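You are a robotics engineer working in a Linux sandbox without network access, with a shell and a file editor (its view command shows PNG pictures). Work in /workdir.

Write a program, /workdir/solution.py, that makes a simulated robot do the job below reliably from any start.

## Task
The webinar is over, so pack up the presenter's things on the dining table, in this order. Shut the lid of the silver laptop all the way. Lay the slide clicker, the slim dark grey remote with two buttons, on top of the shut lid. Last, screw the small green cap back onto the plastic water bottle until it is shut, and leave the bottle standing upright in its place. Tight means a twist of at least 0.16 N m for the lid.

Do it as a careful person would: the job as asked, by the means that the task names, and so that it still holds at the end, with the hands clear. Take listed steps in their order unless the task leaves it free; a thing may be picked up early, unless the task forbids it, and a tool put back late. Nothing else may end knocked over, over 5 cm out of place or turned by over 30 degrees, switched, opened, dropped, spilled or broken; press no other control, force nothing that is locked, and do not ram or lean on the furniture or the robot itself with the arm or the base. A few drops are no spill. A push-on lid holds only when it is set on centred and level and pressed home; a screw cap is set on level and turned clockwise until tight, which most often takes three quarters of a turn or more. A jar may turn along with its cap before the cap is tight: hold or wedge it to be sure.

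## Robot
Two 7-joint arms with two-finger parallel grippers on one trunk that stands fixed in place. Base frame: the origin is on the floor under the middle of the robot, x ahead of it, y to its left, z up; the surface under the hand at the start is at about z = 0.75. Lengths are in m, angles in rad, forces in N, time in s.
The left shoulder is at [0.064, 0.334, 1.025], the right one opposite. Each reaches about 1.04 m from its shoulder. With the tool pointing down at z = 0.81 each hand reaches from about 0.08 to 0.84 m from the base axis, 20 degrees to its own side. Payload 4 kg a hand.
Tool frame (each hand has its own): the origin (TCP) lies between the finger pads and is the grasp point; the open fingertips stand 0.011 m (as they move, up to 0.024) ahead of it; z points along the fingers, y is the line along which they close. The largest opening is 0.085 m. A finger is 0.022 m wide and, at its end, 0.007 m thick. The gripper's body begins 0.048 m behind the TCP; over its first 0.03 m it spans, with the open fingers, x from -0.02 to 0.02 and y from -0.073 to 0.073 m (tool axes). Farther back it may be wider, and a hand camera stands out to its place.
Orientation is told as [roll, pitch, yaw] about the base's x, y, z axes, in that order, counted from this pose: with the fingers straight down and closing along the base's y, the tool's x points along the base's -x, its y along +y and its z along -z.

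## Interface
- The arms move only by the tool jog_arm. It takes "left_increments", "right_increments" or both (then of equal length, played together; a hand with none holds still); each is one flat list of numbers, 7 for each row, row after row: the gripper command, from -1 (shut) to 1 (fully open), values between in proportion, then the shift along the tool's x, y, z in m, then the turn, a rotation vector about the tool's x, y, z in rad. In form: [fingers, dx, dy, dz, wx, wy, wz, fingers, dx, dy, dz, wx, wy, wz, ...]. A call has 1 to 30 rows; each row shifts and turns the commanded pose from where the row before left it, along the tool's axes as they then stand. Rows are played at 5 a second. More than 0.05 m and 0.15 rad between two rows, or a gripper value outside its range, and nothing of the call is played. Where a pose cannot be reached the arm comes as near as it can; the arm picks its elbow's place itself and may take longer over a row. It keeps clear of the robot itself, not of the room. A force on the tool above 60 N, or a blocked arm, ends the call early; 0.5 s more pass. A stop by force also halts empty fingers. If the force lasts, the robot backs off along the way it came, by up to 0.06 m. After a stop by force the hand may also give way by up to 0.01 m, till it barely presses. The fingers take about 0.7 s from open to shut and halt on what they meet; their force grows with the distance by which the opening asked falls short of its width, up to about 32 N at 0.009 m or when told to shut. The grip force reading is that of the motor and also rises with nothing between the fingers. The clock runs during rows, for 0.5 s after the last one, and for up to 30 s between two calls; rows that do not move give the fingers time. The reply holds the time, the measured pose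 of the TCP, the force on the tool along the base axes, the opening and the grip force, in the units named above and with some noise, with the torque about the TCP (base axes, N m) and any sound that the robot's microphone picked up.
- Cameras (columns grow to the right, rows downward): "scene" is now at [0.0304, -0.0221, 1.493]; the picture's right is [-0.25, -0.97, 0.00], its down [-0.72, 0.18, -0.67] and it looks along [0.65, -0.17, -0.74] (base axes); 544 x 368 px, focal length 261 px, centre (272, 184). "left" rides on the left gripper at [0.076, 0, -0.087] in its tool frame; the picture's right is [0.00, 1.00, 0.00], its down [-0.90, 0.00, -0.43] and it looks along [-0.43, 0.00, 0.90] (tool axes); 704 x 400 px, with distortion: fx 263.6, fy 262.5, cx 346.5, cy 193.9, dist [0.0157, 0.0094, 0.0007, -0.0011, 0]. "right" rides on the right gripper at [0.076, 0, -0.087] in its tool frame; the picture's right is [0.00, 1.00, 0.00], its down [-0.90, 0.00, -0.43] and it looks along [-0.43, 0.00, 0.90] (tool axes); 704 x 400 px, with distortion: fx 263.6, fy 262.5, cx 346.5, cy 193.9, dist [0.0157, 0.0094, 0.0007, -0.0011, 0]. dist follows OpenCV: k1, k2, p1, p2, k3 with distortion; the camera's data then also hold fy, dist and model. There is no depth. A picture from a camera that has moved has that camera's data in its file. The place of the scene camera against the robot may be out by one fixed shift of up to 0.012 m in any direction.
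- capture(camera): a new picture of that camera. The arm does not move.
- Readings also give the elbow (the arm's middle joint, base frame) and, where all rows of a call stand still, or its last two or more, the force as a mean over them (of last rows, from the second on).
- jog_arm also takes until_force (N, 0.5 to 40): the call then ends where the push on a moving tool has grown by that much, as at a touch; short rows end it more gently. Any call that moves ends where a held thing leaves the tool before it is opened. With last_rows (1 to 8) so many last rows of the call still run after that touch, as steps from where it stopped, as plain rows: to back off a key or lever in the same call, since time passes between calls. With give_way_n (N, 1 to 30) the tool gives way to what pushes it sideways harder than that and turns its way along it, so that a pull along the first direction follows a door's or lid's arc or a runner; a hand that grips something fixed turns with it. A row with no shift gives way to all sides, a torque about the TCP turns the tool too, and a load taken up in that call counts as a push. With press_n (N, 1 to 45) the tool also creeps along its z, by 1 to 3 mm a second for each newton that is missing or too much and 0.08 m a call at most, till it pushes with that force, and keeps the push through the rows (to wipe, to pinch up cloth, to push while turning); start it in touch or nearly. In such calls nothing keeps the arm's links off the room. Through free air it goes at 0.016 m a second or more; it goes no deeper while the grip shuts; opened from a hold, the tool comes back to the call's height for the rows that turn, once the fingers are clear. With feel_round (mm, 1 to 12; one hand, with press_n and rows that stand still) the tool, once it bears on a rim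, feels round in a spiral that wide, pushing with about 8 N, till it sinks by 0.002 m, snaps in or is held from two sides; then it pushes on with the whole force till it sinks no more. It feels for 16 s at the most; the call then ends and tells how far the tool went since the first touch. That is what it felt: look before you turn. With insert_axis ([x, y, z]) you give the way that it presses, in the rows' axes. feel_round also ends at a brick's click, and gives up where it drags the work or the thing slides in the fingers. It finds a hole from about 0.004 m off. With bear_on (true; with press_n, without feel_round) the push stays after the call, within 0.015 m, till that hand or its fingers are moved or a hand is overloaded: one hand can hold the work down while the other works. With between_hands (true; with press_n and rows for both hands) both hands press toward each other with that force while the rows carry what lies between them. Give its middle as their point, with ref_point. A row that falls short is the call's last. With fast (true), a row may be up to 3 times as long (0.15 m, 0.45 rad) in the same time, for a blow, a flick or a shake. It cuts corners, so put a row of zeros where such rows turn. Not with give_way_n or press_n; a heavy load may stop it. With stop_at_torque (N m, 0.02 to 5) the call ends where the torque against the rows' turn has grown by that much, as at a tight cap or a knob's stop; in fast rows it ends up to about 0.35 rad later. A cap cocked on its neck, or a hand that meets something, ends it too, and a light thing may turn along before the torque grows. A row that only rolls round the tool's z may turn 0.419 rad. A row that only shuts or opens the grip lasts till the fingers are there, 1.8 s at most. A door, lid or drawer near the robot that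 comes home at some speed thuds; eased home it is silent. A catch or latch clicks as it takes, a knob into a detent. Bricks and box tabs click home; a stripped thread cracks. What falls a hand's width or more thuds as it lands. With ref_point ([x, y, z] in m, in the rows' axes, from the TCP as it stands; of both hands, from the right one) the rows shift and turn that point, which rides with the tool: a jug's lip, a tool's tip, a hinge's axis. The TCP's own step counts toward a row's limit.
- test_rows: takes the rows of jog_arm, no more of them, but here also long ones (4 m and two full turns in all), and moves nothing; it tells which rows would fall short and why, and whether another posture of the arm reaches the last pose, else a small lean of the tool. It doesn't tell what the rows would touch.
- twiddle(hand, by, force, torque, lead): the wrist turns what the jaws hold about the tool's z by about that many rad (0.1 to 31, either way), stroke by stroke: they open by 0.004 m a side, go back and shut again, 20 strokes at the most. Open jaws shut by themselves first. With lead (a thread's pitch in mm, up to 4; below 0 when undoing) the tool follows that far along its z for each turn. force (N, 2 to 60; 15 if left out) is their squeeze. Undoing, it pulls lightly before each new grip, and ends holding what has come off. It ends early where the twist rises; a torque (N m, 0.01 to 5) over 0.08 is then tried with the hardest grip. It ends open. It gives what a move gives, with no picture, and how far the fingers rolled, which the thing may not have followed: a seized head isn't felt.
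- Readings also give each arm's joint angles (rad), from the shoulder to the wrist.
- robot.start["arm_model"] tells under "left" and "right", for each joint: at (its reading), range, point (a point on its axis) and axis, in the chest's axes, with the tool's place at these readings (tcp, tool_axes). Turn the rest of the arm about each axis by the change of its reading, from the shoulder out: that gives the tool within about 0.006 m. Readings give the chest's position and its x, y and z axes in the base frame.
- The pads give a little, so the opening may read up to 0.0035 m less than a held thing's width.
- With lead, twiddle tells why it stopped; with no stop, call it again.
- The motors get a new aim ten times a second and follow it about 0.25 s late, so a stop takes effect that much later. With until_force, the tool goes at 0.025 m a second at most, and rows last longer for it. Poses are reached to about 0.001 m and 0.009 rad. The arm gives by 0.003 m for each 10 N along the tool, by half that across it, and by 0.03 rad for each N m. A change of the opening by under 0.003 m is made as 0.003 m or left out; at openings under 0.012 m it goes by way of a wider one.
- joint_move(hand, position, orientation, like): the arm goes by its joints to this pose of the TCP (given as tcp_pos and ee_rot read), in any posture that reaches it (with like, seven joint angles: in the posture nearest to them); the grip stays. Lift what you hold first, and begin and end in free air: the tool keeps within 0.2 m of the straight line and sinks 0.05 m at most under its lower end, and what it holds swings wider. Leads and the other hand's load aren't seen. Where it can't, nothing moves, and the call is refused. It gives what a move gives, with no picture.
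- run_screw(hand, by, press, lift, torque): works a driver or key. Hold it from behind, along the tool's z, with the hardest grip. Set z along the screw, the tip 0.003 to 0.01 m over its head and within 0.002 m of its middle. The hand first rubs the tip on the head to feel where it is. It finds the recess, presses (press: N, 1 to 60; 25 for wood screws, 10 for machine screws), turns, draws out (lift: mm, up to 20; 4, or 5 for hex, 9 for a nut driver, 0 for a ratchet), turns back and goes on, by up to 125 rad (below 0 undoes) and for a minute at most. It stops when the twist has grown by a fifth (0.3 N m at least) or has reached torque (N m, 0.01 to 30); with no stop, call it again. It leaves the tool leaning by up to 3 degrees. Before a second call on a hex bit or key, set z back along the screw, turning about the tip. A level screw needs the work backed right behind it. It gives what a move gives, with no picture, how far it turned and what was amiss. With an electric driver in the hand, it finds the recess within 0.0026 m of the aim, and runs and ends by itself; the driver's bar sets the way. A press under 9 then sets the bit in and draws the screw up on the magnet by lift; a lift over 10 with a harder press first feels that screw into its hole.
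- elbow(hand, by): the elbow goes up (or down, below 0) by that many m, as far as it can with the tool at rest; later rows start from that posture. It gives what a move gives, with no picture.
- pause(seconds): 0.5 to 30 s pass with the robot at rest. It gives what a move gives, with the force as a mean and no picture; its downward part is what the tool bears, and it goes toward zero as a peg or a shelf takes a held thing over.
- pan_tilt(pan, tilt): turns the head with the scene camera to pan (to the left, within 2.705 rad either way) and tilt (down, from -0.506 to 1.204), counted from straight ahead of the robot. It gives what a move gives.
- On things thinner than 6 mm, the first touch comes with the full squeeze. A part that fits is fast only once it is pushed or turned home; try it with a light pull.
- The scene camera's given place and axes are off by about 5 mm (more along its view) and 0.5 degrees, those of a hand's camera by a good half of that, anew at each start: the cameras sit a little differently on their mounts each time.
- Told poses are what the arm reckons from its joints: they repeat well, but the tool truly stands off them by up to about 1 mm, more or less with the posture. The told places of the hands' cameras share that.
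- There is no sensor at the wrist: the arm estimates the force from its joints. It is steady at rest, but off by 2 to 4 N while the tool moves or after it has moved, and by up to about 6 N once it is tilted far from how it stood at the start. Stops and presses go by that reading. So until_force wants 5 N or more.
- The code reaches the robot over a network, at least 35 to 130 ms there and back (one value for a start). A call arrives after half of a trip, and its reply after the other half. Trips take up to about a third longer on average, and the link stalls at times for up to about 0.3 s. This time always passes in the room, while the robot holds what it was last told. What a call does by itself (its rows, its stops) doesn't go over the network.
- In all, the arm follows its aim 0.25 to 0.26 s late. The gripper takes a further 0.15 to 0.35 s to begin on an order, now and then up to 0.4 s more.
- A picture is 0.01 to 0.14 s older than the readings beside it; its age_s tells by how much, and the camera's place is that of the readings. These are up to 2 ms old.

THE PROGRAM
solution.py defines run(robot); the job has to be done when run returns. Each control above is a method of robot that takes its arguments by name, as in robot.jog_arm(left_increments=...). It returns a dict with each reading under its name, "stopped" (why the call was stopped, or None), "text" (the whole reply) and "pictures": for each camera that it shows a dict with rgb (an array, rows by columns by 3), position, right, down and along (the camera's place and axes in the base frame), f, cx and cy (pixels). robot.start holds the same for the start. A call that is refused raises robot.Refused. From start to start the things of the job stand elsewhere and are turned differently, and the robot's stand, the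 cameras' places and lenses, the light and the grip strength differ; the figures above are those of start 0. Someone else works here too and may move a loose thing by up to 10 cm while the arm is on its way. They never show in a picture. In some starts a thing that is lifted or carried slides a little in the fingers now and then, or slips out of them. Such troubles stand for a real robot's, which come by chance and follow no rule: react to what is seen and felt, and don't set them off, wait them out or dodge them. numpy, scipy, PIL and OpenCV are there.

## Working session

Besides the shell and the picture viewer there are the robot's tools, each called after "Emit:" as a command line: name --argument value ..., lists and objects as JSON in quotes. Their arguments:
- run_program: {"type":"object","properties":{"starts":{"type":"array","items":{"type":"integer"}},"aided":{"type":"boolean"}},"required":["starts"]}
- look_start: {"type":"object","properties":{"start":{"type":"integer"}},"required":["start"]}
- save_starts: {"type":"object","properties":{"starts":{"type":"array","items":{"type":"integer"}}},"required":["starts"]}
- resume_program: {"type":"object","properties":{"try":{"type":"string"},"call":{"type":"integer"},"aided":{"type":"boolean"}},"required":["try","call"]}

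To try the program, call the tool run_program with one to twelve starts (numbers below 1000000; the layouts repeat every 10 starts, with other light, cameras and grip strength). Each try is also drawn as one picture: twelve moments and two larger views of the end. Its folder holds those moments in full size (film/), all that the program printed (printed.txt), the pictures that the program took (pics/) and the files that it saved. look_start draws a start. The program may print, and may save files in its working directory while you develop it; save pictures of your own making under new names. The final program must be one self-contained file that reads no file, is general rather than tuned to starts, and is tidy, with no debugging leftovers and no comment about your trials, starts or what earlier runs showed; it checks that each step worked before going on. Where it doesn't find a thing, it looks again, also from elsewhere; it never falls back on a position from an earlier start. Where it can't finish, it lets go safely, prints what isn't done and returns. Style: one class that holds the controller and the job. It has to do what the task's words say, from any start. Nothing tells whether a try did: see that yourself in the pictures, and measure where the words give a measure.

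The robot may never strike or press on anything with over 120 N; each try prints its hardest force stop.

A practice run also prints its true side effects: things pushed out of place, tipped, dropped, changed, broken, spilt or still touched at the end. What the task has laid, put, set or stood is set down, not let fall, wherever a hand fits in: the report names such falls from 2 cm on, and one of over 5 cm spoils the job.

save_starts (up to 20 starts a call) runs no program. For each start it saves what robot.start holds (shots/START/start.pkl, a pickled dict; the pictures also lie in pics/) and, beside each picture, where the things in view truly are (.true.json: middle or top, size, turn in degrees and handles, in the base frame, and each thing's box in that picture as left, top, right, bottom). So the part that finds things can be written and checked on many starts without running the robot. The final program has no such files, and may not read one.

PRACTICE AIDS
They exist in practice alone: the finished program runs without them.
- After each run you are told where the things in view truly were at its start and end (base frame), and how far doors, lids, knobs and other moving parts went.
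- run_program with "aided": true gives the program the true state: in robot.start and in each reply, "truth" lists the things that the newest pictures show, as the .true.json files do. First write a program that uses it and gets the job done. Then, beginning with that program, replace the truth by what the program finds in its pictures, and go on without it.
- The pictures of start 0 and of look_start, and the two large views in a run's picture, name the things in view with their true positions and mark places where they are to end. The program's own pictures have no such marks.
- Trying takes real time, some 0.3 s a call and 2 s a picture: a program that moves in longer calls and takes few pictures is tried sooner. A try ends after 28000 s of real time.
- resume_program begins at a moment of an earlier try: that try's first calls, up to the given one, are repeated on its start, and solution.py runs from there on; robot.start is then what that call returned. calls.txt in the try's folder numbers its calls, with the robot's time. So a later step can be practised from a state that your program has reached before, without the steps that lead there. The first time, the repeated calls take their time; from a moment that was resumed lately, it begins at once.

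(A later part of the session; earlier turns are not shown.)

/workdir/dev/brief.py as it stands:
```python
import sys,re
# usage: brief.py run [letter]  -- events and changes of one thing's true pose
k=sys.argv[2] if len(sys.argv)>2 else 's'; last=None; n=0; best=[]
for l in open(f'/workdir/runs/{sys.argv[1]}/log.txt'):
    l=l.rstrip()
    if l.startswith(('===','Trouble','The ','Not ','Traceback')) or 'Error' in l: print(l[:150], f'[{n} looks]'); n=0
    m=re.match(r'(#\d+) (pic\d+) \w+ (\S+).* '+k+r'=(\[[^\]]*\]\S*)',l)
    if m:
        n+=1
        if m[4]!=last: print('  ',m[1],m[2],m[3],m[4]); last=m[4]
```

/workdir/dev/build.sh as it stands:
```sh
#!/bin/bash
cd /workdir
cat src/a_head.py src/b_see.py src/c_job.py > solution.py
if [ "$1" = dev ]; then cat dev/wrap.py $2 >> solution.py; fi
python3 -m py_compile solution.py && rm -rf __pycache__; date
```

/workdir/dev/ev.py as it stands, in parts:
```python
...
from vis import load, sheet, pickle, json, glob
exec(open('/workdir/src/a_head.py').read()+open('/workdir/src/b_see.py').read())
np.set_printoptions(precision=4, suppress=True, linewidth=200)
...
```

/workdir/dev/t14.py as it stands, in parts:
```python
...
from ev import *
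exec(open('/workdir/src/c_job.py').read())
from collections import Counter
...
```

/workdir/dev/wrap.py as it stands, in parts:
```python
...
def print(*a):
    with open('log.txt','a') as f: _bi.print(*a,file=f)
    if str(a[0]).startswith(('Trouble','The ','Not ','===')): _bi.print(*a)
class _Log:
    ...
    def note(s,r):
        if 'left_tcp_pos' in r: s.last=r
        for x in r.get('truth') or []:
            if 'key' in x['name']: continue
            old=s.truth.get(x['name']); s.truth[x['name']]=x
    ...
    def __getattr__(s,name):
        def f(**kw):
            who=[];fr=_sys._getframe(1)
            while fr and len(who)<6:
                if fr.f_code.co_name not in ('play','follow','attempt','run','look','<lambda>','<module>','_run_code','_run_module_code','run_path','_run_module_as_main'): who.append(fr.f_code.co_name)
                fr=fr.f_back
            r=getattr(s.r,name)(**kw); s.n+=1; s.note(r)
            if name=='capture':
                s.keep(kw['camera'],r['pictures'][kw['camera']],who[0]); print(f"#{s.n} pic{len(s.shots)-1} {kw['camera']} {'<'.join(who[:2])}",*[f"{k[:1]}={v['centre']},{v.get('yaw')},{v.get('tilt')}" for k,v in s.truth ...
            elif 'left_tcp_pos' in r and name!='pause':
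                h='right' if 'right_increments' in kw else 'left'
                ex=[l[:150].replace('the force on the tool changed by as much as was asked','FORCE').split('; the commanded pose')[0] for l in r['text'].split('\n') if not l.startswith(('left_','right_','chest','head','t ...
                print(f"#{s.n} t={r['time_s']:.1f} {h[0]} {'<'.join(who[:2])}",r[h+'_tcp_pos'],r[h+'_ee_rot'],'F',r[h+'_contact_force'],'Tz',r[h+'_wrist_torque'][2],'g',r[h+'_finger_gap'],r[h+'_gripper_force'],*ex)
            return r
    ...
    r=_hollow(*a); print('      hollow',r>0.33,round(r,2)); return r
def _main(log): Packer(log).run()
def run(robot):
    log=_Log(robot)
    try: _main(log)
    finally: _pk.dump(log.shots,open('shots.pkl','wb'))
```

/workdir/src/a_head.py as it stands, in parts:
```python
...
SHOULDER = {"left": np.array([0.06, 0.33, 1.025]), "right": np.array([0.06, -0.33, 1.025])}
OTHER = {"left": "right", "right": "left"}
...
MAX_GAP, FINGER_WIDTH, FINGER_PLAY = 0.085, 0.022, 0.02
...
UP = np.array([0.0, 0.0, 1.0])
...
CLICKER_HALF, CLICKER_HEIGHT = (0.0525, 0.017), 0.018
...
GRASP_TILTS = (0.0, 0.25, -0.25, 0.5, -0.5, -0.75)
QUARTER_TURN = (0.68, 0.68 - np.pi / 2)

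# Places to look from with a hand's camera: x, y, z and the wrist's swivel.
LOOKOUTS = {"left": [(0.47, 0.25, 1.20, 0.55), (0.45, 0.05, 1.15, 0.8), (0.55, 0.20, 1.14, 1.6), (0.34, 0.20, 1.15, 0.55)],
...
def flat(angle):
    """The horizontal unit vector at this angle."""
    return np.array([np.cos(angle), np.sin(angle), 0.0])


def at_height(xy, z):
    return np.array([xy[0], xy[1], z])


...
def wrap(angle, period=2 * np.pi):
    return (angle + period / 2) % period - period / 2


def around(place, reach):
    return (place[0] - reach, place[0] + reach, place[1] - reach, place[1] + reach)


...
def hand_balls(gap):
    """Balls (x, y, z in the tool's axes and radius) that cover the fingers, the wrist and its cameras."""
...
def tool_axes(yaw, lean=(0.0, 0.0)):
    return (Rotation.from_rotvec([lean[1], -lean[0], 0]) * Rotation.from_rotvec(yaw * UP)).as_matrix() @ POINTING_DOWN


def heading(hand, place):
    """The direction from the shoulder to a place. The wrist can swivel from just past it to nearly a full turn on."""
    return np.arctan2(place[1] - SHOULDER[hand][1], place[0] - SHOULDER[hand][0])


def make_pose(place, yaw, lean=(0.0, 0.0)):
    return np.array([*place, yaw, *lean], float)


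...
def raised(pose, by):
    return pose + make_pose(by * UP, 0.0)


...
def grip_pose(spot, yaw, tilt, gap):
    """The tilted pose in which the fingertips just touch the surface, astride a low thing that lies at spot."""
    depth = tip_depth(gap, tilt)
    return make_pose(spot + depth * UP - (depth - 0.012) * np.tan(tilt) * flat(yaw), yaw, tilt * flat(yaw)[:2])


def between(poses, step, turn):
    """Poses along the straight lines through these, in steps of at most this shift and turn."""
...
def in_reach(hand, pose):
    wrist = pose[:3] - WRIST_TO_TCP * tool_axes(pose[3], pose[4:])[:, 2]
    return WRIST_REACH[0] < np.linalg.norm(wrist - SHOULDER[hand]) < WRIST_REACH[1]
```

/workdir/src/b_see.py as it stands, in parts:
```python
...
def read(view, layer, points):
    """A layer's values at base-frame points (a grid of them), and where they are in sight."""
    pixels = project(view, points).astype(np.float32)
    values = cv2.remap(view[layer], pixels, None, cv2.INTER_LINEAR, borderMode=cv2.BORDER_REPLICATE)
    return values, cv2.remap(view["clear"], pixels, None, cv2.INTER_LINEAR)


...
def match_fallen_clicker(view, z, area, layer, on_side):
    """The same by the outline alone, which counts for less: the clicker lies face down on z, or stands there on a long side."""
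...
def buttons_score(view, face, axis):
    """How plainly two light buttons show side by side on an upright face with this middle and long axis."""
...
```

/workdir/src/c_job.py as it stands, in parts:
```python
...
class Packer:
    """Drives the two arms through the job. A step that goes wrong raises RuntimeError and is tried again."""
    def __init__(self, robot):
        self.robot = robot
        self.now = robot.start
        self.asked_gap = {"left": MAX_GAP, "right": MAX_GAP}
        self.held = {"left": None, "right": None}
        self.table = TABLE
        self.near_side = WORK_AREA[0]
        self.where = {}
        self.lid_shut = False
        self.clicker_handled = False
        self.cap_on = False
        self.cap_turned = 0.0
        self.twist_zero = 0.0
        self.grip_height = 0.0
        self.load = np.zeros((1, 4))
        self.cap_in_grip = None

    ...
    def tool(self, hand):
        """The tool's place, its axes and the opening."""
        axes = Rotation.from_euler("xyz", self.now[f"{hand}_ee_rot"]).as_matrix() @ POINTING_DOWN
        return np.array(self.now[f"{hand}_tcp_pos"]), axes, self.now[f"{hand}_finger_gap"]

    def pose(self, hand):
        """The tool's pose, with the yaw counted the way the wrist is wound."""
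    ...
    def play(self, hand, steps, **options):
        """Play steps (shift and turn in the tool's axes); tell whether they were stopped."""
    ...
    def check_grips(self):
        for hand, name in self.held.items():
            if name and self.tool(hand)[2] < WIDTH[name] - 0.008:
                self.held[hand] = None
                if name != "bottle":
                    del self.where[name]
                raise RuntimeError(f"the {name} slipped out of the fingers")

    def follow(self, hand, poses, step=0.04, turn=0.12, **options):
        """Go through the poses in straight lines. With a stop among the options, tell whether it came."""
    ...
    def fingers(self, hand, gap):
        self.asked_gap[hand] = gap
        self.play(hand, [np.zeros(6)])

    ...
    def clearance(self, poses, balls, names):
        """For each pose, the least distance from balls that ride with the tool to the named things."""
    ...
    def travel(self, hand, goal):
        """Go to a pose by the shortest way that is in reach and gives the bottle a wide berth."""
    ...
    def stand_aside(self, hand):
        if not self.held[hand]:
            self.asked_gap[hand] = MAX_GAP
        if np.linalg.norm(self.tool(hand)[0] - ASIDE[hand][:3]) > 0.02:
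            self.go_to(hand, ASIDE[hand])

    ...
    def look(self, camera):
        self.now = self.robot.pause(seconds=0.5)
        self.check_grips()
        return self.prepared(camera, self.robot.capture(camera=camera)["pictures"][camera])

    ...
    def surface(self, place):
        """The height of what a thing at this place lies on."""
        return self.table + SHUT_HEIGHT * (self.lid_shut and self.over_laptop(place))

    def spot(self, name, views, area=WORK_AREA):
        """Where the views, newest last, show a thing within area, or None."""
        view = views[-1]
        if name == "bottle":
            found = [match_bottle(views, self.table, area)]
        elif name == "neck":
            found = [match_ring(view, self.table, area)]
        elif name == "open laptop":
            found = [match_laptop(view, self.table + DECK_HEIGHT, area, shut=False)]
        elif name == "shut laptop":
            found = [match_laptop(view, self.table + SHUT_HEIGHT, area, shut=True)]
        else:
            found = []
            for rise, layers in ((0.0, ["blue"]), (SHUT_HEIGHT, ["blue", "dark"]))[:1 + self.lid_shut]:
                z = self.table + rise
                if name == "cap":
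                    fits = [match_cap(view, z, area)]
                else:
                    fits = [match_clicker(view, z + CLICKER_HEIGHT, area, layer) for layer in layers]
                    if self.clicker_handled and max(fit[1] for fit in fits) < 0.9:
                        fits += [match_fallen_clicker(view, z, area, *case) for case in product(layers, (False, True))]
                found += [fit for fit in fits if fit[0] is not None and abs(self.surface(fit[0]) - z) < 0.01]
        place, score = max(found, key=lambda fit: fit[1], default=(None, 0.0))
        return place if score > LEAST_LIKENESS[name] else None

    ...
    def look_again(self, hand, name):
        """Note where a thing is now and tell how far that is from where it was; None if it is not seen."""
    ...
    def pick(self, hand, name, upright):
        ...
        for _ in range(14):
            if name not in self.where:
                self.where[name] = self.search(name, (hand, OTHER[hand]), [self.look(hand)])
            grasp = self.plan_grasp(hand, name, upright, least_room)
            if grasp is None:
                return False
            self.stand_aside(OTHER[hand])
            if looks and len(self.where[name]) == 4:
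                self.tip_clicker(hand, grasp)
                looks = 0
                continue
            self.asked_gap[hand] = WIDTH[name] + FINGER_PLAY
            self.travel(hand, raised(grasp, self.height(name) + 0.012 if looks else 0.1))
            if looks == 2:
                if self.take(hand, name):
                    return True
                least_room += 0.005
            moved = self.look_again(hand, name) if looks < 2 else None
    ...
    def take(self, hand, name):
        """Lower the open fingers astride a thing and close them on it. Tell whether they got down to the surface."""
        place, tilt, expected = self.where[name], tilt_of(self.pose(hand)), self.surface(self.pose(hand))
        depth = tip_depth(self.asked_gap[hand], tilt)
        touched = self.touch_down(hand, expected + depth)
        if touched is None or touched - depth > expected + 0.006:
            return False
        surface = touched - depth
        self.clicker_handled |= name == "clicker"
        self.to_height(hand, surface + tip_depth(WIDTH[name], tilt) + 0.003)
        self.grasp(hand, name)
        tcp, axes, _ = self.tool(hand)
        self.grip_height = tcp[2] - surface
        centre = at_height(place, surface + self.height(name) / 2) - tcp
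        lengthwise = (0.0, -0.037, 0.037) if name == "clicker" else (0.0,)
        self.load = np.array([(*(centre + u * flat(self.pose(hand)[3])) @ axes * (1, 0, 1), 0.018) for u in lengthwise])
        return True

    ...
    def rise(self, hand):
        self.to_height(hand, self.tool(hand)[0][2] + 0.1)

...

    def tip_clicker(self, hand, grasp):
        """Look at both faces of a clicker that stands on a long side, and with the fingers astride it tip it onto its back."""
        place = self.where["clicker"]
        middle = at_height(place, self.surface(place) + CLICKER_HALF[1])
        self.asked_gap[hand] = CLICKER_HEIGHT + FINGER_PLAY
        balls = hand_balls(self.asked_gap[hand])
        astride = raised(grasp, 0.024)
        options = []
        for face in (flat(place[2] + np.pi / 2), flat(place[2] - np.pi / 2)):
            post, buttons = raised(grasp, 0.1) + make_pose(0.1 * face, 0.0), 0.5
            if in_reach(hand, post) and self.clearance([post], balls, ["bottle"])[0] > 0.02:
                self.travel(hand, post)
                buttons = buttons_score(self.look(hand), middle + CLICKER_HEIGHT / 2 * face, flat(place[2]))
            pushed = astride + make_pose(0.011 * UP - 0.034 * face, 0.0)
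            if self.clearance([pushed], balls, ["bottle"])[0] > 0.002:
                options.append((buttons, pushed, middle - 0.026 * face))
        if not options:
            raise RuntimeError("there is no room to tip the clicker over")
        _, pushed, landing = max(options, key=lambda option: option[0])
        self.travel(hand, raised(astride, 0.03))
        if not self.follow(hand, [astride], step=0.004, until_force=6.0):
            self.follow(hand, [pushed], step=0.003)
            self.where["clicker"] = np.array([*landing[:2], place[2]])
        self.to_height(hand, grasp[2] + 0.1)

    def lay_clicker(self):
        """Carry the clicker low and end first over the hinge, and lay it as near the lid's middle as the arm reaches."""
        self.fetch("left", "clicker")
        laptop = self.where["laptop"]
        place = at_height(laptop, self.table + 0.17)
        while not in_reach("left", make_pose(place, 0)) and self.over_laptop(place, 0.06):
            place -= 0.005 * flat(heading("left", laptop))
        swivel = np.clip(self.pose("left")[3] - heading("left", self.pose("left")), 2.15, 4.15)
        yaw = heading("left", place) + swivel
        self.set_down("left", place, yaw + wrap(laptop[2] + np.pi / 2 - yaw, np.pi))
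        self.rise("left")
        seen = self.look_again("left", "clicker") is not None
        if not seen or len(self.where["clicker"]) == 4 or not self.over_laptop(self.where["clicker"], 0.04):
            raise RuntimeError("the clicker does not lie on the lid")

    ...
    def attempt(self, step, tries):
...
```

```bash
cd /workdir; python3 dev/brief.py 037_start26 s | head -50; grep -n "tip_clicker" runs/037_start26/log.txt | head -24 | cut -c1-230
```

```text
   #2 pic0 pick<fetch [0.541, -0.262, 0.767],7.0,90
Trouble: the fingers found no way round the clicker. [12 looks]
=== buttons 1.0 [12 looks]
   #100 pic24 look_again<pick [0.471, -0.272, 0.767],12.0,90
=== buttons 0.99 [6 looks]
   #122 pic30 look_again<pick [0.476, -0.291, 0.767],20.0,90
=== buttons 0.99 [3 looks]
=== buttons 0.4 [1 looks]
   #139 pic34 look_again<pick [0.483, -0.308, 0.767],21.0,90
=== buttons 0.41 [2 looks]
=== buttons 0.98 [1 looks]
   #152 pic37 look_again<pick [0.489, -0.325, 0.767],23.0,90
=== buttons 0.41 [2 looks]
=== buttons 0.99 [1 looks]
   #165 pic40 look_again<pick [0.497, -0.34, 0.767],25.0,90
=== buttons 0.99 [2 looks]
=== buttons 0.4 [1 looks]
   #178 pic43 look_again<pick [0.505, -0.355, 0.767],25.0,90
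=== buttons 0.99 [2 looks]
=== buttons 0.36 [1 looks]
   #191 pic46 look_again<pick [0.512, -0.37, 0.767],26.0,90
=== buttons 0.96 [2 looks]
=== buttons 0.36 [1 looks]
   #204 pic49 look_again<pick [0.521, -0.385, 0.767],27.0,90
=== buttons 0.96 [2 looks]
=== buttons 0.37 [1 looks]
Trouble: the fingers found no way round the clicker. [0 looks]
   #217 pic52 look_again<pick [0.528, -0.399, 0.767],29.0,90
=== buttons 0.36 [2 looks]
=== buttons 0.98 [1 looks]
   #230 pic55 look_again<pick [0.538, -0.415, 0.767],30.0,90
=== buttons 0.96 [2 looks]
=== buttons 0.38 [1 looks]
   #243 pic58 look_again<pick [0.546, -0.43, 0.767],31.0,90
=== buttons 0.36 [2 looks]
=== buttons 0.97 [1 looks]
   #256 pic61 look_again<pick [0.557, -0.445, 0.767],35.0,90
=== buttons 0.98 [2 looks]
=== buttons 0.36 [1 looks]
   #269 pic64 look_again<pick [0.569, -0.459, 0.767],37.0,90
=== buttons 0.94 [2 looks]
=== buttons 0.38 [1 looks]
   #282 pic67 look_again<pick [0.58, -0.472, 0.767],39.0,90
=== buttons 0.38 [2 looks]
=== buttons 0.99 [1 looks]
   #295 pic70 look_again<pick [0.59, -0.484, 0.767],41.0,90
=== buttons 0.4 [2 looks]
=== buttons 0.93 [1 looks]
Trouble: the fingers found no way round the clicker. [0 looks]
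   #308 pic73 look_again<pick [0.602, -0.499, 0.767],41.0,90
276:#91 t=503.7 l travel<tip_clicker [0.5232, -0.1686, 0.8745] [0.002, -0.503, 0.136] F [-2.4, -1.5, -0.2] Tz 0.03 g 0.038 0.0
277:#93 pic23 left tip_clicker<pick s=[0.541, -0.262, 0.767],7.0,90 w=[0.621, -0.199, 0.856],-89.0,0 l=[0.45, -0.1, 0.756],0.0,0 [0.5232, -0.1686, 0.8747]
279:#94 t=506.3 l travel<tip_clicker [0.5367, -0.2663, 0.8297] [0.004, -0.501, 0.138] F [-3.9, -0.7, 1.3] Tz -0.16 g 0.038 0.0
280:#95 t=508.5 l tip_clicker<pick [0.5368, -0.2662, 0.7997] [-0.002, -0.501, 0.142] F [-1.9, -0.9, 1.5] Tz 0.05 g 0.038 0.0
281:#96 t=511.4 l tip_clicker<pick [0.5404, -0.2983, 0.8102] [0.0, -0.497, 0.132] F [-1.2, -1.2, -3.2] Tz 0.2 g 0.038 0.1
282:#97 t=512.2 l to_height<tip_clicker [0.5408, -0.2999, 0.8087] [-0.002, -0.501, 0.133] F [-0.5, -1.9, 2.3] Tz 0.14 g 0.0384 0.8
338:#113 t=624.6 l travel<tip_clicker [0.443, -0.1785, 0.8746] [0.0, -0.253, 0.239] F [-2.0, -0.2, 1.1] Tz 0.06 g 0.0384 0.1
339:#115 pic29 left tip_clicker<pick s=[0.471, -0.272, 0.767],12.0,90 w=[0.621, -0.199, 0.856],-89.0,0 l=[0.45, -0.1, 0.756],0.0,0 [0.4432, -0.1785, 0.8748]
341:#116 t=628.0 l travel<tip_clicker [0.4687, -0.2744, 0.8292] [0.005, -0.251, 0.239] F [-1.9, -1.4, -1.8] Tz 0.12 g 0.0384 0.1
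342:#117 t=630.3 l tip_clicker<pick [0.4668, -0.2753, 0.7998] [0.005, -0.251, 0.239] F [-2.8, -1.6, -1.6] Tz 0.21 g 0.0384 0.1
343:#118 t=634.0 l tip_clicker<pick [0.4733, -0.302, 0.8082] [-0.008, -0.253, 0.241] F [-1.5, -1.9, 3.3] Tz 0.03 g 0.0384 0.4 left hand out of reach, approached as far as the arm can: row 11 (row 11: joint 4 at its end (1 is at th
344:#119 t=634.9 l to_height<tip_clicker [0.473, -0.3013, 0.8033] [-0.006, -0.251, 0.241] F [-0.5, -0.7, 1.1] Tz 0.17 g 0.0384 0.0
368:#127 t=670.9 r travel<tip_clicker [0.4386, -0.1981, 0.8728] [0.005, 0.0, -2.766] F [0.9, -1.7, 1.0] Tz -0.04 g 0.038 0.1
369:#129 pic32 right tip_clicker<pick s=[0.476, -0.291, 0.767],20.0,90 w=[0.621, -0.199, 0.856],-89.0,0 l=[0.45, -0.1, 0.756],0.0,0 [0.4387, -0.1986, 0.8729]
371:#130 t=674.0 r travel<tip_clicker [0.5117, -0.3852, 0.8735] [-0.002, 0.0, -2.766] F [-0.6, 0.2, 1.0] Tz 0.03 g 0.038 0.0
372:#132 pic33 right tip_clicker<pick s=[0.476, -0.291, 0.767],20.0,90 w=[0.621, -0.199, 0.856],-89.0,0 l=[0.45, -0.1, 0.756],0.0,0 [0.5115, -0.3853, 0.8734]
374:#133 t=676.5 r travel<tip_clicker [0.4746, -0.2922, 0.8266] [0.005, -0.002, -2.766] F [0.2, -0.7, 1.2] Tz -0.01 g 0.038 0.0
375:#134 t=678.7 r tip_clicker<pick [0.476, -0.2912, 0.7978] [-0.007, 0.0, -2.766] F [0.1, -0.6, 0.5] Tz 0.06 g 0.038 0.1
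376:#135 t=681.7 r tip_clicker<pick [0.4881, -0.3247, 0.8082] [0.002, 0.0, -2.765] F [-0.6, 0.0, 0.1] Tz -0.09 g 0.038 0.1
377:#136 t=683.1 r to_height<tip_clicker [0.4881, -0.3246, 0.8729] [0.002, 0.0, -2.767] F [0.2, -0.5, -0.6] Tz -0.12 g 0.038 0.0
389:#140 t=698.2 r travel<tip_clicker [0.5198, -0.4023, 0.8725] [-0.007, 0.002, -2.756] F [-0.4, -0.5, 0.3] Tz -0.07 g 0.038 0.1
390:#142 pic35 right tip_clicker<pick s=[0.483, -0.308, 0.767],21.0,90 w=[0.621, -0.199, 0.856],-89.0,0 l=[0.45, -0.1, 0.756],0.0,0 [0.52, -0.4018, 0.8729]
392:#143 t=701.3 r travel<tip_clicker [0.4437, -0.2156, 0.8728] [0.009, 0.0, -2.749] F [0.8, -1.6, -0.6] Tz -0.08 g 0.038 0.0
393:#145 pic36 right tip_clicker<pick s=[0.483, -0.308, 0.767],21.0,90 w=[0.621, -0.199, 0.856],-89.0,0 l=[0.45, -0.1, 0.756],0.0,0 [0.444, -0.216, 0.8727]
```

```bash
cd /workdir; sed -n 1,75p runs/037_start26/log.txt | cut -c1-170 | grep -v "travel<\|to_height" | head -60
```

```text
#2 pic0 left pick<fetch s=[0.541, -0.262, 0.767],7.0,90 w=[0.621, -0.199, 0.856],-89.0,0 l=[0.45, -0.1, 0.756],0.0,0 [0.4196, 0.3597, 1.15]
      match_clicker [0.3622 0.2752 1.0807] 0.583 2.4s
      match_fallen_clicker [0.3642 0.2779 1.0982] 0.809 2.7s
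      match_fallen_clicker [0.3721 0.2848 1.129  1.5708] 0.533 2.7s
      match_clicker [0.3682 0.2867 4.1236] 0.594 2.5s
      match_clicker [0.4186 0.3373 3.6157] 0.471 2.5s
      match_fallen_clicker [0.361  0.2729 1.1032] 0.667 2.9s
      match_fallen_clicker [0.4197 0.3357 0.552  1.5708] 0.718 3.3s
      match_fallen_clicker [0.7328 0.348  5.7281] 0.628 3.1s
      match_fallen_clicker [0.4552 0.3446 6.0838 1.5708] 0.585 2.8s
#6 pic1 left look_again<pick s=[0.541, -0.262, 0.767],7.0,90 w=[0.621, -0.199, 0.856],-89.0,0 l=[0.45, -0.1, 0.756],0.0,0 [0.3633, 0.278, 0.8732]
      match_clicker [0.3655 0.2812 4.1516] 0.574 1.2s
      match_fallen_clicker [0.3638 0.2793 4.2976] 0.814 1.3s
      match_fallen_clicker [0.4087 0.3281 3.6325 1.5708] 0.633 1.3s
      match_clicker [0.3973 0.302  0.6295] 0.657 1.0s
      match_clicker [0.478  0.2077 3.736 ] 0.493 1.0s
      match_fallen_clicker [0.3649 0.2744 1.0548] 0.793 1.3s
      match_fallen_clicker [0.3906 0.3075 3.6538 1.5708] 0.674 1.3s
      match_fallen_clicker [0.4755 0.206  0.6813] 0.623 1.2s
      match_fallen_clicker [0.4295 0.1832 3.158  1.5708] 0.584 1.2s
#9 pic2 left look_again<pick s=[0.541, -0.262, 0.767],7.0,90 w=[0.621, -0.199, 0.856],-89.0,0 l=[0.45, -0.1, 0.756],0.0,0 [0.3645, 0.2792, 0.8028]
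      match_clicker [0.3681 0.2812 4.091 ] 0.585 1.1s
      match_fallen_clicker [0.3672 0.2777 1.0011] 0.773 1.3s
      match_fallen_clicker [0.3455 0.2316 4.6745 1.5708] 0.476 1.3s
      match_clicker [0.3635 0.2748 4.2037] 0.521 1.0s
      match_clicker [0.463  0.2117 3.8021] 0.45 1.0s
      match_fallen_clicker [0.383  0.2929 3.9193] 0.529 1.6s
      match_fallen_clicker [0.3527 0.2485 1.0609 1.5708] 0.606 1.3s
      match_fallen_clicker [0.434  0.1926 3.5058] 0.523 1.3s
      match_fallen_clicker [0.3564 0.2447 1.0406 1.5708] 0.593 1.2s
#13 pic3 left look_again<pick s=[0.541, -0.262, 0.767],7.0,90 w=[0.621, -0.199, 0.856],-89.0,0 l=[0.45, -0.1, 0.756],0.0,0 [0.3637, 0.2796, 0.8721]
      match_clicker [0.4087 0.3173 0.5874] 0.601 1.1s
      match_fallen_clicker [0.3655 0.2815 4.2649] 0.82 1.2s
      match_fallen_clicker [0.3705 0.2783 4.2358 1.5708] 0.635 1.4s
      match_clicker [0.3644 0.2715 0.9832] 0.577 1.0s
      match_clicker [0.4778 0.2072 3.7466] 0.495 1.0s
      match_fallen_clicker [0.3653 0.2742 4.1879] 0.803 1.2s
      match_fallen_clicker [0.3835 0.3046 3.7372 1.5708] 0.653 1.2s
      match_fallen_clicker [0.4765 0.2069 0.6793] 0.637 1.3s
      match_fallen_clicker [0.4439 0.22   1.5186 1.5708] 0.613 1.3s
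#15 t=189.7 l touch_down<take [0.3652, 0.2814, 0.7978] [-0.008, 0.002, 1.121] F [-2.5, 0.3, 1.6] Tz -0.03 g 0.054 0.1 stopped in row 5 (left hand): FORCE
#19 pic4 left look_again<pick s=[0.541, -0.262, 0.767],7.0,90 w=[0.621, -0.199, 0.856],-89.0,0 l=[0.45, -0.1, 0.756],0.0,0 [0.3654, 0.2815, 0.8728]
      match_clicker [0.4096 0.3183 0.591 ] 0.601 1.0s
      match_fallen_clicker [0.3623 0.2775 1.1454] 0.81 1.2s
      match_fallen_clicker [0.4026 0.3276 3.6452 1.5708] 0.618 1.2s
      match_clicker [0.3649 0.2723 0.9846] 0.559 1.1s
      match_clicker [0.3848 0.3151 3.2899] 0.411 1.0s
      match_fallen_clicker [0.3641 0.274  4.2181] 0.8 1.4s
      match_fallen_clicker [0.389  0.3066 3.668  1.5708] 0.686 1.5s
      match_fallen_clicker [0.476  0.2059 0.6912] 0.617 1.3s
      match_fallen_clicker [0.4436 0.2194 4.6164 1.5708] 0.626 1.5s
#22 pic5 left look_again<pick s=[0.541, -0.262, 0.767],7.0,90 w=[0.621, -0.199, 0.856],-89.0,0 l=[0.45, -0.1, 0.756],0.0,0 [0.3628, 0.2772, 0.8032]
      match_clicker [0.3443 0.2423 1.3689] 0.567 1.0s
      match_fallen_clicker [0.3655 0.281  1.1014] 0.726 1.3s
      match_fallen_clicker [0.4262 0.1839 3.2115 1.5708] 0.499 1.4s
      match_clicker [0.3637 0.275  4.1845] 0.526 1.0s
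      match_clicker [0.4611 0.2122 3.8744] 0.431 1.0s
      match_fallen_clicker [0.3829 0.293  3.9081] 0.546 1.3s
      match_fallen_clicker [0.3681 0.2712 0.9091 1.5708] 0.641 1.3s
      match_fallen_clicker [0.4312 0.1921 0.3311] 0.552 1.4s
```

```bash
cd /workdir; python3 - <<'EOF'
s=open('dev/wrap.py').read()
s=s.replace("            r=getattr(s.r,name)(**kw); s.n+=1; s.note(r)","            if s.n>=MAXCALLS: raise SystemError('call limit')\n            r=getattr(s.r,name)(**kw); s.n+=1; s.note(r)")
s=s.replace("def _main(log): Packer(log).run()","MAXCALLS=450\ndef _main(log): Packer(log).run()")
s=s.replace("    try: _main(log)\n","    try: _main(log)\n    except SystemError as e: print('===',e)\n")
open('dev/wrap.py','w').write(s)
EOF
cat > dev/x_tip.py <<'EOF'
MAXCALLS=90
def _main(log):
    P=Packer(log); h='right'
    P.where={'laptop':np.array([0.715,0.193,2.635]),'bottle':np.array([0.621,-0.199])}; P.lid_shut=True
    def truth():
        log.capture(camera=h); t=log.truth['slide clicker']; print('===',t['centre'],t['yaw'],t['tilt']); return t
    t=truth()
    for m in METHODS:
        if t['tilt']<45: break
        c=np.array(t['centre']); yaw=np.radians(t['yaw']); sw=(yaw+np.pi-heading(h,c))%(2*np.pi)
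        face=flat(yaw+np.pi/2); yaw=heading(h,c)+sw
        print('=== method',m)
        def at(side,tip,gap): return grip_pose(at_height(c,0.75+tip)-side*face-0.02*flat(np.radians(t['yaw'])),yaw,0.0,gap)
        if m[0]=='push':
            gap=0.03; P.asked_gap[h]=gap
            P.follow(h,[at(0,0.06,gap)]); P.follow(h,[at(0,m[1],gap),at(0.004,m[1],gap)],step=0.01)
            P.follow(h,[at(0.004+m[3]/2,(m[1]+m[2])/2,gap)],step=0.003); truth()
            P.follow(h,[at(0.004+m[3],m[2],gap)],step=0.003); truth()
        if m[0]=='flick':
            gap=0.06; P.asked_gap[h]=gap
            P.follow(h,[at(0,0.06,gap)]); P.follow(h,[at(0,m[1],gap)],step=0.01)
            P.follow(h,[at(m[2],m[1]+0.004,gap)],step=0.0499)
        P.rise(h); t=truth()
METHODS=[('push',0.020,0.028,0.026),('push',0.016,0.031,0.016),('push',0.027,0.027,0.026),('flick',0.026,0.049)]
EOF
dev/build.sh dev dev/x_tip.py
```

```text
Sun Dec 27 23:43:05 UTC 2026
```

Emit:
resume_program --try "036_start26" --call 47 --aided true

```text
start 26: the program ran to its end; ended at 144 s after 30 calls; force stops 0; side effects: none; picture: runs/038_start26/film.png
truly, at the start (base frame, m): laptop lid middle [0.645, 0.071, 0.872], turned to 101.5 degrees (shut 0.0, open 105.0); slide clicker middle [0.463, -0.203, 0.759], turned 15.0 degrees; laptop middle [0.717, 0.199, 0.759], turned 151.0 degrees; water bottle middle [0.621, -0.199, 0.856], turned -89.0 degrees; clicker back button middle [0.469, -0.201, 0.768], slid to -0.0 (shut 0.0, open 0.002); clicker next button middle [0.492, -0.195, 0.768], slid to -0.0 (shut 0.0, open 0.002); lid middle [0.45, -0.1, 0.756], turned 0.0 degrees; mouse wheel middle [0.382, 0.218, 0.772], turned to 0.0 degrees (shut 0.0, open 360.0);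 left mouse button middle [0.395, 0.209, 0.771], slid to -0.0 (shut 0.0, open 0.001); right mouse button middle [0.369, 0.226, 0.771], slid to -0.0 (shut 0.0, open 0.001)
truly, at the end (base frame, m): laptop lid middle [0.715, 0.193, 0.77], turned to -0.0 degrees (shut 0.0, open 105.0); slide clicker middle [0.583, -0.332, 0.767], turned 54.0 degrees; laptop middle [0.718, 0.199, 0.758], turned 151.0 degrees; water bottle middle [0.621, -0.199, 0.856], turned -89.0 degrees; clicker back button middle [0.579, -0.322, 0.767], slid to -0.0 (shut 0.0, open 0.002); clicker next button middle [0.593, -0.302, 0.767], slid to -0.0 (shut 0.0, open 0.002); USB stick middle [0.64, -0.6, 0.754], turned 20.0 degrees; microphone head middle [0.81, -0.54, 0.892], turned to 0.0 degrees (shut 0.0, open 60.0); microphone mute button middle [0.776, -0.56, 0.767], slid to -0.0 (shut 0.0, open 0.002); desk microphone middle [0.81, -0.54, 0.813], turned 0.0 degrees; lid middle [0.45, -0.1, 0.756], turned 0.0 degrees; computer mouse middle [0.396, 0.239, 0.768], turned 146.0 degrees; mouse pad middle [0.424, 0.252, 0.762], turned 0.0 degrees; right mouse button middle [0.369, 0.226, 0.771], slid to -0.0 (shut 0.0, open 0.001); left mouse button middle [0.395, 0.209, 0.771], slid to -0.0 (shut 0.0, open 0.001); round placemat middle [0.916, -0.134, 0.751], turned 0.0 degrees
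truly, parts that move: laptop lid turns from 0 (shut) to 105 (open) degrees: 101.5 at the start, -0 to 101.5 on the way, -0 at the end; clicker back button slides from 0 (shut) to 2 (open) mm: -0 at the start, -0 to -0 on the way, -0 at the end; clicker next button slides from 0 (shut) to 2 (open) mm: -0 at the start, -0 to -0 on the way, -0 at the end; mouse wheel turns from 0 (shut) to 360 (open) degrees: 0 at the start, 0 to 0 on the way, 0 at the end; left mouse button slides from 0 (shut) to 1 (open) mm: -0 at the start, -0 to -0 on the way, -0 at the end; right mouse button slides from 0 (shut) to 1 (open) mm: -0 at the start, -0 to -0 on the way, -0 at the end; quieter key slides from 0 (shut) to 2 (open) mm: -0 at the start, -0 to -0 on the way, -0 at the end; louder key slides from 0 (shut) to 2 (open) mm: -0 at the start, -0 to -0 on the way, -0 at the end
=== [0.541, -0.262, 0.767] 7.0 90
=== method ('push', 0.02, 0.028, 0.026)
=== [0.543, -0.271, 0.767] 13.0 90
=== [0.547, -0.283, 0.767] 21.0 90
=== [0.547, -0.283, 0.767] 21.0 90
=== method ('push', 0.016, 0.031, 0.016)
=== [0.548, -0.288, 0.767] 24.0 90
=== [0.552, -0.295, 0.767] 28.0 90
=== [0.552, -0.295, 0.767] 28.0 90
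=== method ('push', 0.027, 0.027, 0.026)
=== [0.556, -0.304, 0.767] 36.0 90
=== [0.564, -0.313, 0.767] 43.0 90
=== [0.564, -0.313, 0.767] 43.0 90
=== method ('flick', 0.026, 0.049)
=== [0.583, -0.332, 0.767] 54.0 90
```

```bash
cd /workdir
cat > dev/x_tip.py <<'EOF'
MAXCALLS=60
def _main(log):
    P=Packer(log); h='right'
    P.where={'laptop':np.array([0.715,0.193,2.635]),'bottle':np.array([0.621,-0.199])}; P.lid_shut=True
    def truth(tag=''):
        log.capture(camera=h); t=log.truth['slide clicker']; print('===',tag,t['centre'],t['yaw'],t['tilt'],P.tool(h)[0],P.tool(h)[2],P.now[h+'_gripper_force'],P.now[h+'_contact_force']); return t
    t=truth()
    c=np.array(t['centre']); yaw=np.radians(t['yaw']); sw=(yaw+np.pi-heading(h,c))%(2*np.pi)
    face=flat(yaw+np.pi/2); axis=flat(yaw); yaw=heading(h,c)+sw
    grip=grip_pose(at_height(c,0.75+0.026)-0.015*axis,yaw,0.0,0.018)
    P.asked_gap[h]=0.038
    P.follow(h,[raised(grip,0.04)]); truth('above'); P.follow(h,[grip],step=0.01)
    P.fingers(h,0.0); truth('gripped')
    now=P.pose(h); pivot=at_height(c,0.75)-0.009*face
    def rolled(a):
        R=Rotation.from_rotvec(a*np.cross(UP,-face))
        return make_pose(pivot+R.apply(now[:3]-pivot)+0.002*UP,now[3],-a*(-face)[:2]*1.0)
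    print('===',rolled(0.65),tool_axes(now[3],rolled(0.65)[4:])[:,2],in_reach(h,rolled(0.65)))
    P.follow(h,[rolled(a) for a in (0.0,0.1,0.2,0.3)],turn=0.1); truth('half')
    P.follow(h,[rolled(a) for a in (0.4,0.5,0.6,0.65)],turn=0.1); truth('rolled')
    P.fingers(h,0.038); truth('open')
    p=P.pose(h); P.follow(h,[p-make_pose(0.03*P.tool(h)[1][:,2],0)],step=0.005); truth('back')
    P.follow(h,[raised(grip,0.08)]); truth('up')
EOF
dev/build.sh dev dev/x_tip.py
```

```text
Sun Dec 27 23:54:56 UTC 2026
```

Emit:
resume_program --try "036_start26" --call 47 --aided true

```text
start 26: the program ran to its end; ended at 128 s after 16 calls; force stops 0; side effects: none; picture: runs/039_start26/film.png
truly, at the start (base frame, m): laptop lid middle [0.645, 0.071, 0.872], turned to 101.5 degrees (shut 0.0, open 105.0); slide clicker middle [0.463, -0.203, 0.759], turned 15.0 degrees; laptop middle [0.717, 0.199, 0.759], turned 151.0 degrees; water bottle middle [0.621, -0.199, 0.856], turned -89.0 degrees; clicker back button middle [0.469, -0.201, 0.768], slid to -0.0 (shut 0.0, open 0.002); clicker next button middle [0.492, -0.195, 0.768], slid to -0.0 (shut 0.0, open 0.002); lid middle [0.45, -0.1, 0.756], turned 0.0 degrees; mouse wheel middle [0.382, 0.218, 0.772], turned to 0.0 degrees (shut 0.0, open 360.0); left mouse button middle [0.395, 0.209, 0.771], slid to -0.0 (shut 0.0, open 0.001); right mouse button middle [0.369, 0.226, 0.771], slid to -0.0 (shut 0.0, open 0.001)
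truly, at the end (base frame, m): laptop lid middle [0.715, 0.193, 0.77], turned to -0.0 degrees (shut 0.0, open 105.0); slide clicker middle [0.543, -0.275, 0.759], turned 6.0 degrees; laptop middle [0.718, 0.199, 0.758], turned 151.0 degrees; water bottle middle [0.621, -0.199, 0.856], turned -89.0 degrees; clicker back button middle [0.549, -0.275, 0.768], slid to -0.0 (shut 0.0, open 0.002); clicker next button middle [0.572, -0.272, 0.768], slid to -0.0 (shut 0.0, open 0.002); lid middle [0.45, -0.1, 0.756], turned 0.0 degrees; USB stick middle [0.64, -0.6, 0.754], turned 20.0 degrees; microphone head middle [0.81, -0.54, 0.892], turned to 0.0 degrees (shut 0.0, open 60.0); computer mouse middle [0.396, 0.239, 0.768], turned 146.0 degrees; mouse pad middle [0.424, 0.252, 0.762], turned 0.0 degrees; right mouse button middle [0.369, 0.226, 0.771], slid to -0.0 (shut 0.0, open 0.001); mouse wheel middle [0.382, 0.218, 0.772], turned to 0.0 degrees (shut 0.0, open 360.0); left mouse button middle [0.395, 0.209, 0.771], slid to -0.0 (shut 0.0, open 0.001); desk microphone middle [0.81, -0.54, 0.813], turned 0.0 degrees; round placemat middle [0.916, -0.134, 0.751], turned 0.0 degrees
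truly, parts that move: laptop lid turns from 0 (shut) to 105 (open) degrees: 101.5 at the start, -0 to 101.5 on the way, -0 at the end; clicker back button slides from 0 (shut) to 2 (open) mm: -0 at the start, -0 to -0 on the way, -0 at the end; clicker next button slides from 0 (shut) to 2 (open) mm: -0 at the start, -0 to -0 on the way, -0 at the end; mouse wheel turns from 0 (shut) to 360 (open) degrees: 0 at the start, 0 to 0 on the way, 0 at the end; left mouse button slides from 0 (shut) to 1 (open) mm: -0 at the start, -0 to -0 on the way, -0 at the end; right mouse button slides from 0 (shut) to 1 (open) mm: -0 at the start, -0 to -0 on the way, -0 at the end; microphone head turns from 0 (shut) to 60 (open) degrees: 0 at the start, 0 to 0 on the way, 0 at the end; microphone mute button slides from 0 (shut) to 2 (open) mm: -0 at the start, -0 to -0 on the way, -0 at the end
===  [0.541, -0.262, 0.767] 7.0 90 [ 0.5255 -0.2629  0.9244] 0.0 15.1 [0.5, 0.9, -1.0]
=== above [0.541, -0.262, 0.767] 7.0 90 [ 0.5268 -0.2638  0.8407] 0.038 0.0 [-0.3, 0.4, 1.2]
=== gripped [0.541, -0.262, 0.767] 7.0 90 [ 0.5256 -0.2633  0.7991] 0.018 20.9 [-0.2, 0.7, 1.5]
=== [ 0.5295 -0.2947  0.7969  3.2672 -0.0792  0.6452] [-0.0738  0.6007 -0.7961] True
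=== half [0.542, -0.267, 0.768] 7.0 80 [ 0.5279 -0.2774  0.8022] 0.0184 6.1 [-0.5, 1.5, 0.2]
=== rolled [0.543, -0.274, 0.769] 7.0 60 [ 0.53   -0.2956  0.798 ] 0.0184 20.7 [-0.6, 1.4, 2.0]
=== open [0.543, -0.28, 0.768] 7.0 41 [ 0.5298 -0.2954  0.7969] 0.0384 0.1 [-0.1, 1.8, -0.8]
=== back [0.543, -0.275, 0.759] 6.0 0 [ 0.5308 -0.3138  0.8204] 0.0384 0.1 [-1.2, 2.4, -0.5]
=== up [0.543, -0.275, 0.759] 6.0 0 [ 0.5271 -0.2641  0.8799] 0.0384 0.1 [0.0, -1.4, 0.7]
```

```bash
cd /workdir
cat > dev/sub.py <<'EOF'
A,B,C='/workdir/src/a_head.py','/workdir/src/b_see.py','/workdir/src/c_job.py'
def sub(path, old, new, count=1):
    s=open(path).read(); assert s.count(old)==count, (old, s.count(old))
    open(path,'w').write(s.replace(old,new))
def cut(path, start, end, new):
    s=open(path).read(); a=s.index(start); b=s.index(end,a)
    open(path,'w').write(s[:a]+new+s[b:])
EOF
python3 - <<'EOF'
import sys; sys.path.insert(0,'dev')
from sub import *
sub(C,"        self.clicker_handled = False\n","        self.left_at = {}\n")
sub(C,'''        self.clicker_handled |= name == "clicker"
''','')
sub(C,'''                self.held[hand] = None
                if name != "bottle":''','''                self.held[hand], self.left_at[name] = None, self.pose(hand)
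                if name != "bottle":''')
sub(C,'''        self.held[hand] = None
        self.fingers(hand, min(''','''        self.held[hand], self.left_at[name] = None, self.pose(hand)
        self.fingers(hand, min(''')
sub(C,'''                    if self.clicker_handled and max(fit[1] for fit in fits) < 0.9:
                        fits += [match_fallen_clicker(view, z, area, *case) for case in product(layers, (False, True))]
''','''                    if name in self.left_at and max(fit[1] for fit in fits) < 0.9:
                        nearby = around(self.left_at[name], 0.11)
                        fits += [match_fallen_clicker(view, z, nearby, *case) for case in product(layers, (False, True))]
''')
sub(C,"                self.tip_clicker(hand, grasp)\n","                self.right_clicker(hand)\n")
cut(C,"    def tip_clicker(","    def lay_clicker(",'''    def plan_roll(self, face):
        """Ways (effort, hand and pose) to grip the standing clicker above its buttons and roll it so that this face comes up."""
        place = self.where["clicker"]
        balls = hand_balls(CLICKER_HEIGHT + FINGER_PLAY)
        for hand, turn, tilt, shift in product(SHOULDER, (0, np.pi), GRASP_TILTS, (0.0, -0.025, 0.025)):
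            swivel = (place[2] + turn - heading(hand, place)) % (2 * np.pi)
            spot = at_height(place, self.surface(place) + 0.026) + shift * flat(place[2])
            grip = grip_pose(spot, heading(hand, place) + swivel, tilt, CLICKER_HEIGHT)
            rolled = grip + make_pose(-0.035 * face, 0.0, TOPPLING_ROLL * face[:2])
            path = between([raised(grip, 0.08), grip, rolled, raised(rolled, 0.03)], 0.04, 0.2)
            if 0.8 < swivel < 5.5 and all(in_reach(hand, pose) for pose in path):
                room = self.clearance(path, balls, ["bottle"]).min()
                if room > 0.003:
                    yield 0.1 * abs(tilt) + abs(shift) - 5 * min(room, 0.02), hand, grip

    def right_clicker(self, hand):
        """Look at the faces of a clicker that stands on a long side, and roll it over with the buttons up if there is room."""
        place, above = self.where["clicker"], self.pose(hand)
        foot, axis = at_height(place, self.surface(place)), flat(place[2])
        options = []
        for face in (np.cross(UP, axis), np.cross(axis, UP)):
            post, buttons = above + make_pose(0.1 * face, 0.0), 0.7
            if in_reach(hand, post) and self.clearance([post], hand_balls(MAX_GAP), ["bottle"])[0] > 0.02:
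                self.travel(hand, post)
                buttons = buttons_score(self.look(hand), foot + CLICKER_HALF[1] * UP + CLICKER_HEIGHT / 2 * face, axis)
            options += [(buttons - effort, face, *way) for effort, *way in self.plan_roll(face)]
        if not options:
            raise RuntimeError("there is no room to lay the clicker over")
        _, face, hand, grip = max(options, key=lambda option: option[0])
        self.stand_aside(OTHER[hand])
        self.asked_gap[hand] = CLICKER_HEIGHT + FINGER_PLAY
        self.travel(hand, raised(grip, 0.04))
        if not self.follow(hand, [grip], step=0.004, until_force=6.0):
            self.fingers(hand, 0.0)
            tcp, axes, _ = self.tool(hand)
            edge = (foot - CLICKER_HEIGHT / 2 * face - tcp) @ axes
            row = np.r_[0.0003 * UP @ axes, TOPPLING_ROLL / 7 * np.cross(face, UP) @ axes]
            self.play(hand, [row] * 7, ref_point=edge.tolist())
            self.fingers(hand, CLICKER_HEIGHT + FINGER_PLAY)
            self.play(hand, [(0, 0, -0.005, 0, 0, 0)] * 6)
        self.travel(hand, raised(grip, 0.08))
        if self.look_again(hand, "clicker") is not None and len(self.where["clicker"]) == 4:
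            raise RuntimeError("the clicker still stands on its side")

''')
sub(A,"QUARTER_TURN = (0.68, 0.68 - np.pi / 2)\n","QUARTER_TURN = (0.68, 0.68 - np.pi / 2)\nTOPPLING_ROLL = 0.7\n")
EOF
cat > dev/x_side.py <<'EOF'
MAXCALLS=130
def _main(log):
    P=Packer(log)
    P.where={k:np.array(v) for k,v in WHERE.items()}
    P.lid_shut=True; P.near_side=min(v[0] for v in WHERE.values())+0.02; P.left_at['clicker']=P.pose('right')
    P.asked_gap['right']=0.0
    print("=== laid",P.attempt(P.lay_clicker,3))
WHERE={'laptop':[0.715,0.193,2.635],'bottle':[0.621,-0.199],'cap':[0.45,-0.1]}
EOF
dev/build.sh dev dev/x_side.py
```

```text
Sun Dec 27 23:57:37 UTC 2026
```

Emit:
resume_program --try "036_start26" --call 47 --aided true

```text
start 26: the program ran to its end; ended at 409 s after 90 calls; force stops 0; side effects: none; picture: runs/040_start26/film.png
truly, at the start (base frame, m): laptop lid middle [0.645, 0.071, 0.872], turned to 101.5 degrees (shut 0.0, open 105.0); slide clicker middle [0.463, -0.203, 0.759], turned 15.0 degrees; laptop middle [0.717, 0.199, 0.759], turned 151.0 degrees; water bottle middle [0.621, -0.199, 0.856], turned -89.0 degrees; clicker back button middle [0.469, -0.201, 0.768], slid to -0.0 (shut 0.0, open 0.002); clicker next button middle [0.492, -0.195, 0.768], slid to -0.0 (shut 0.0, open 0.002); lid middle [0.45, -0.1, 0.756], turned 0.0 degrees; mouse wheel middle [0.382, 0.218, 0.772], turned to 0.0 degrees (shut 0.0, open 360.0); left mouse button middle [0.395, 0.209, 0.771], slid to -0.0 (shut 0.0, open 0.001); right mouse button middle [0.369, 0.226, 0.771], slid to -0.0 (shut 0.0, open 0.001)
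truly, at the end (base frame, m): laptop lid middle [0.715, 0.193, 0.77], turned to -0.0 degrees (shut 0.0, open 105.0); slide clicker middle [0.716, 0.192, 0.782], turned 61.0 degrees; laptop middle [0.718, 0.199, 0.758], turned 151.0 degrees; water bottle middle [0.621, -0.199, 0.856], turned -89.0 degrees; clicker back button middle [0.719, 0.197, 0.791], slid to -0.0 (shut 0.0, open 0.002); clicker next button middle [0.731, 0.218, 0.791], slid to -0.0 (shut 0.0, open 0.002); mouse pad middle [0.424, 0.252, 0.762], turned 0.0 degrees; left mouse button middle [0.395, 0.209, 0.771], slid to -0.0 (shut 0.0, open 0.001); computer mouse middle [0.396, 0.239, 0.768], turned 146.0 degrees; mouse wheel middle [0.382, 0.218, 0.772], turned to 0.0 degrees (shut 0.0, open 360.0); right mouse button middle [0.369, 0.226, 0.771], slid to -0.0 (shut 0.0, open 0.001); glass vase middle [0.947, -0.11, 0.806], turned 0.0 degrees; calla lily bunch middle [0.935, -0.111, 0.911], turned 0.0 degrees; round placemat middle [0.916, -0.134, 0.751], turned 0.0 degrees; lid middle [0.45, -0.1, 0.756], turned 0.0 degrees
truly, parts that move: laptop lid turns from 0 (shut) to 105 (open) degrees: 101.5 at the start, -0 to 101.5 on the way, -0 at the end; clicker back button slides from 0 (shut) to 2 (open) mm: -0 at the start, -0 to -0 on the way, -0 at the end; clicker next button slides from 0 (shut) to 2 (open) mm: -0 at the start, -0 to -0 on the way, -0 at the end; mouse wheel turns from 0 (shut) to 360 (open) degrees: 0 at the start, 0 to 0 on the way, 0 at the end; left mouse button slides from 0 (shut) to 1 (open) mm: -0 at the start, -0 to -0 on the way, -0 at the end; right mouse button slides from 0 (shut) to 1 (open) mm: -0 at the start, -0 to -0 on the way, -0 at the end; microphone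 head turns from 0 (shut) to 60 (open) degrees: 0 at the start, 0 to 0 on the way, 0 at the end; microphone mute button slides from 0 (shut) to 2 (open) mm: -0 at the start, -0 to -0 on the way, -0 at the end
=== buttons 0.99
Trouble: the clicker still stands on its side.
=== buttons 1.0
Trouble: the clicker slipped out of the fingers.
=== laid True
```

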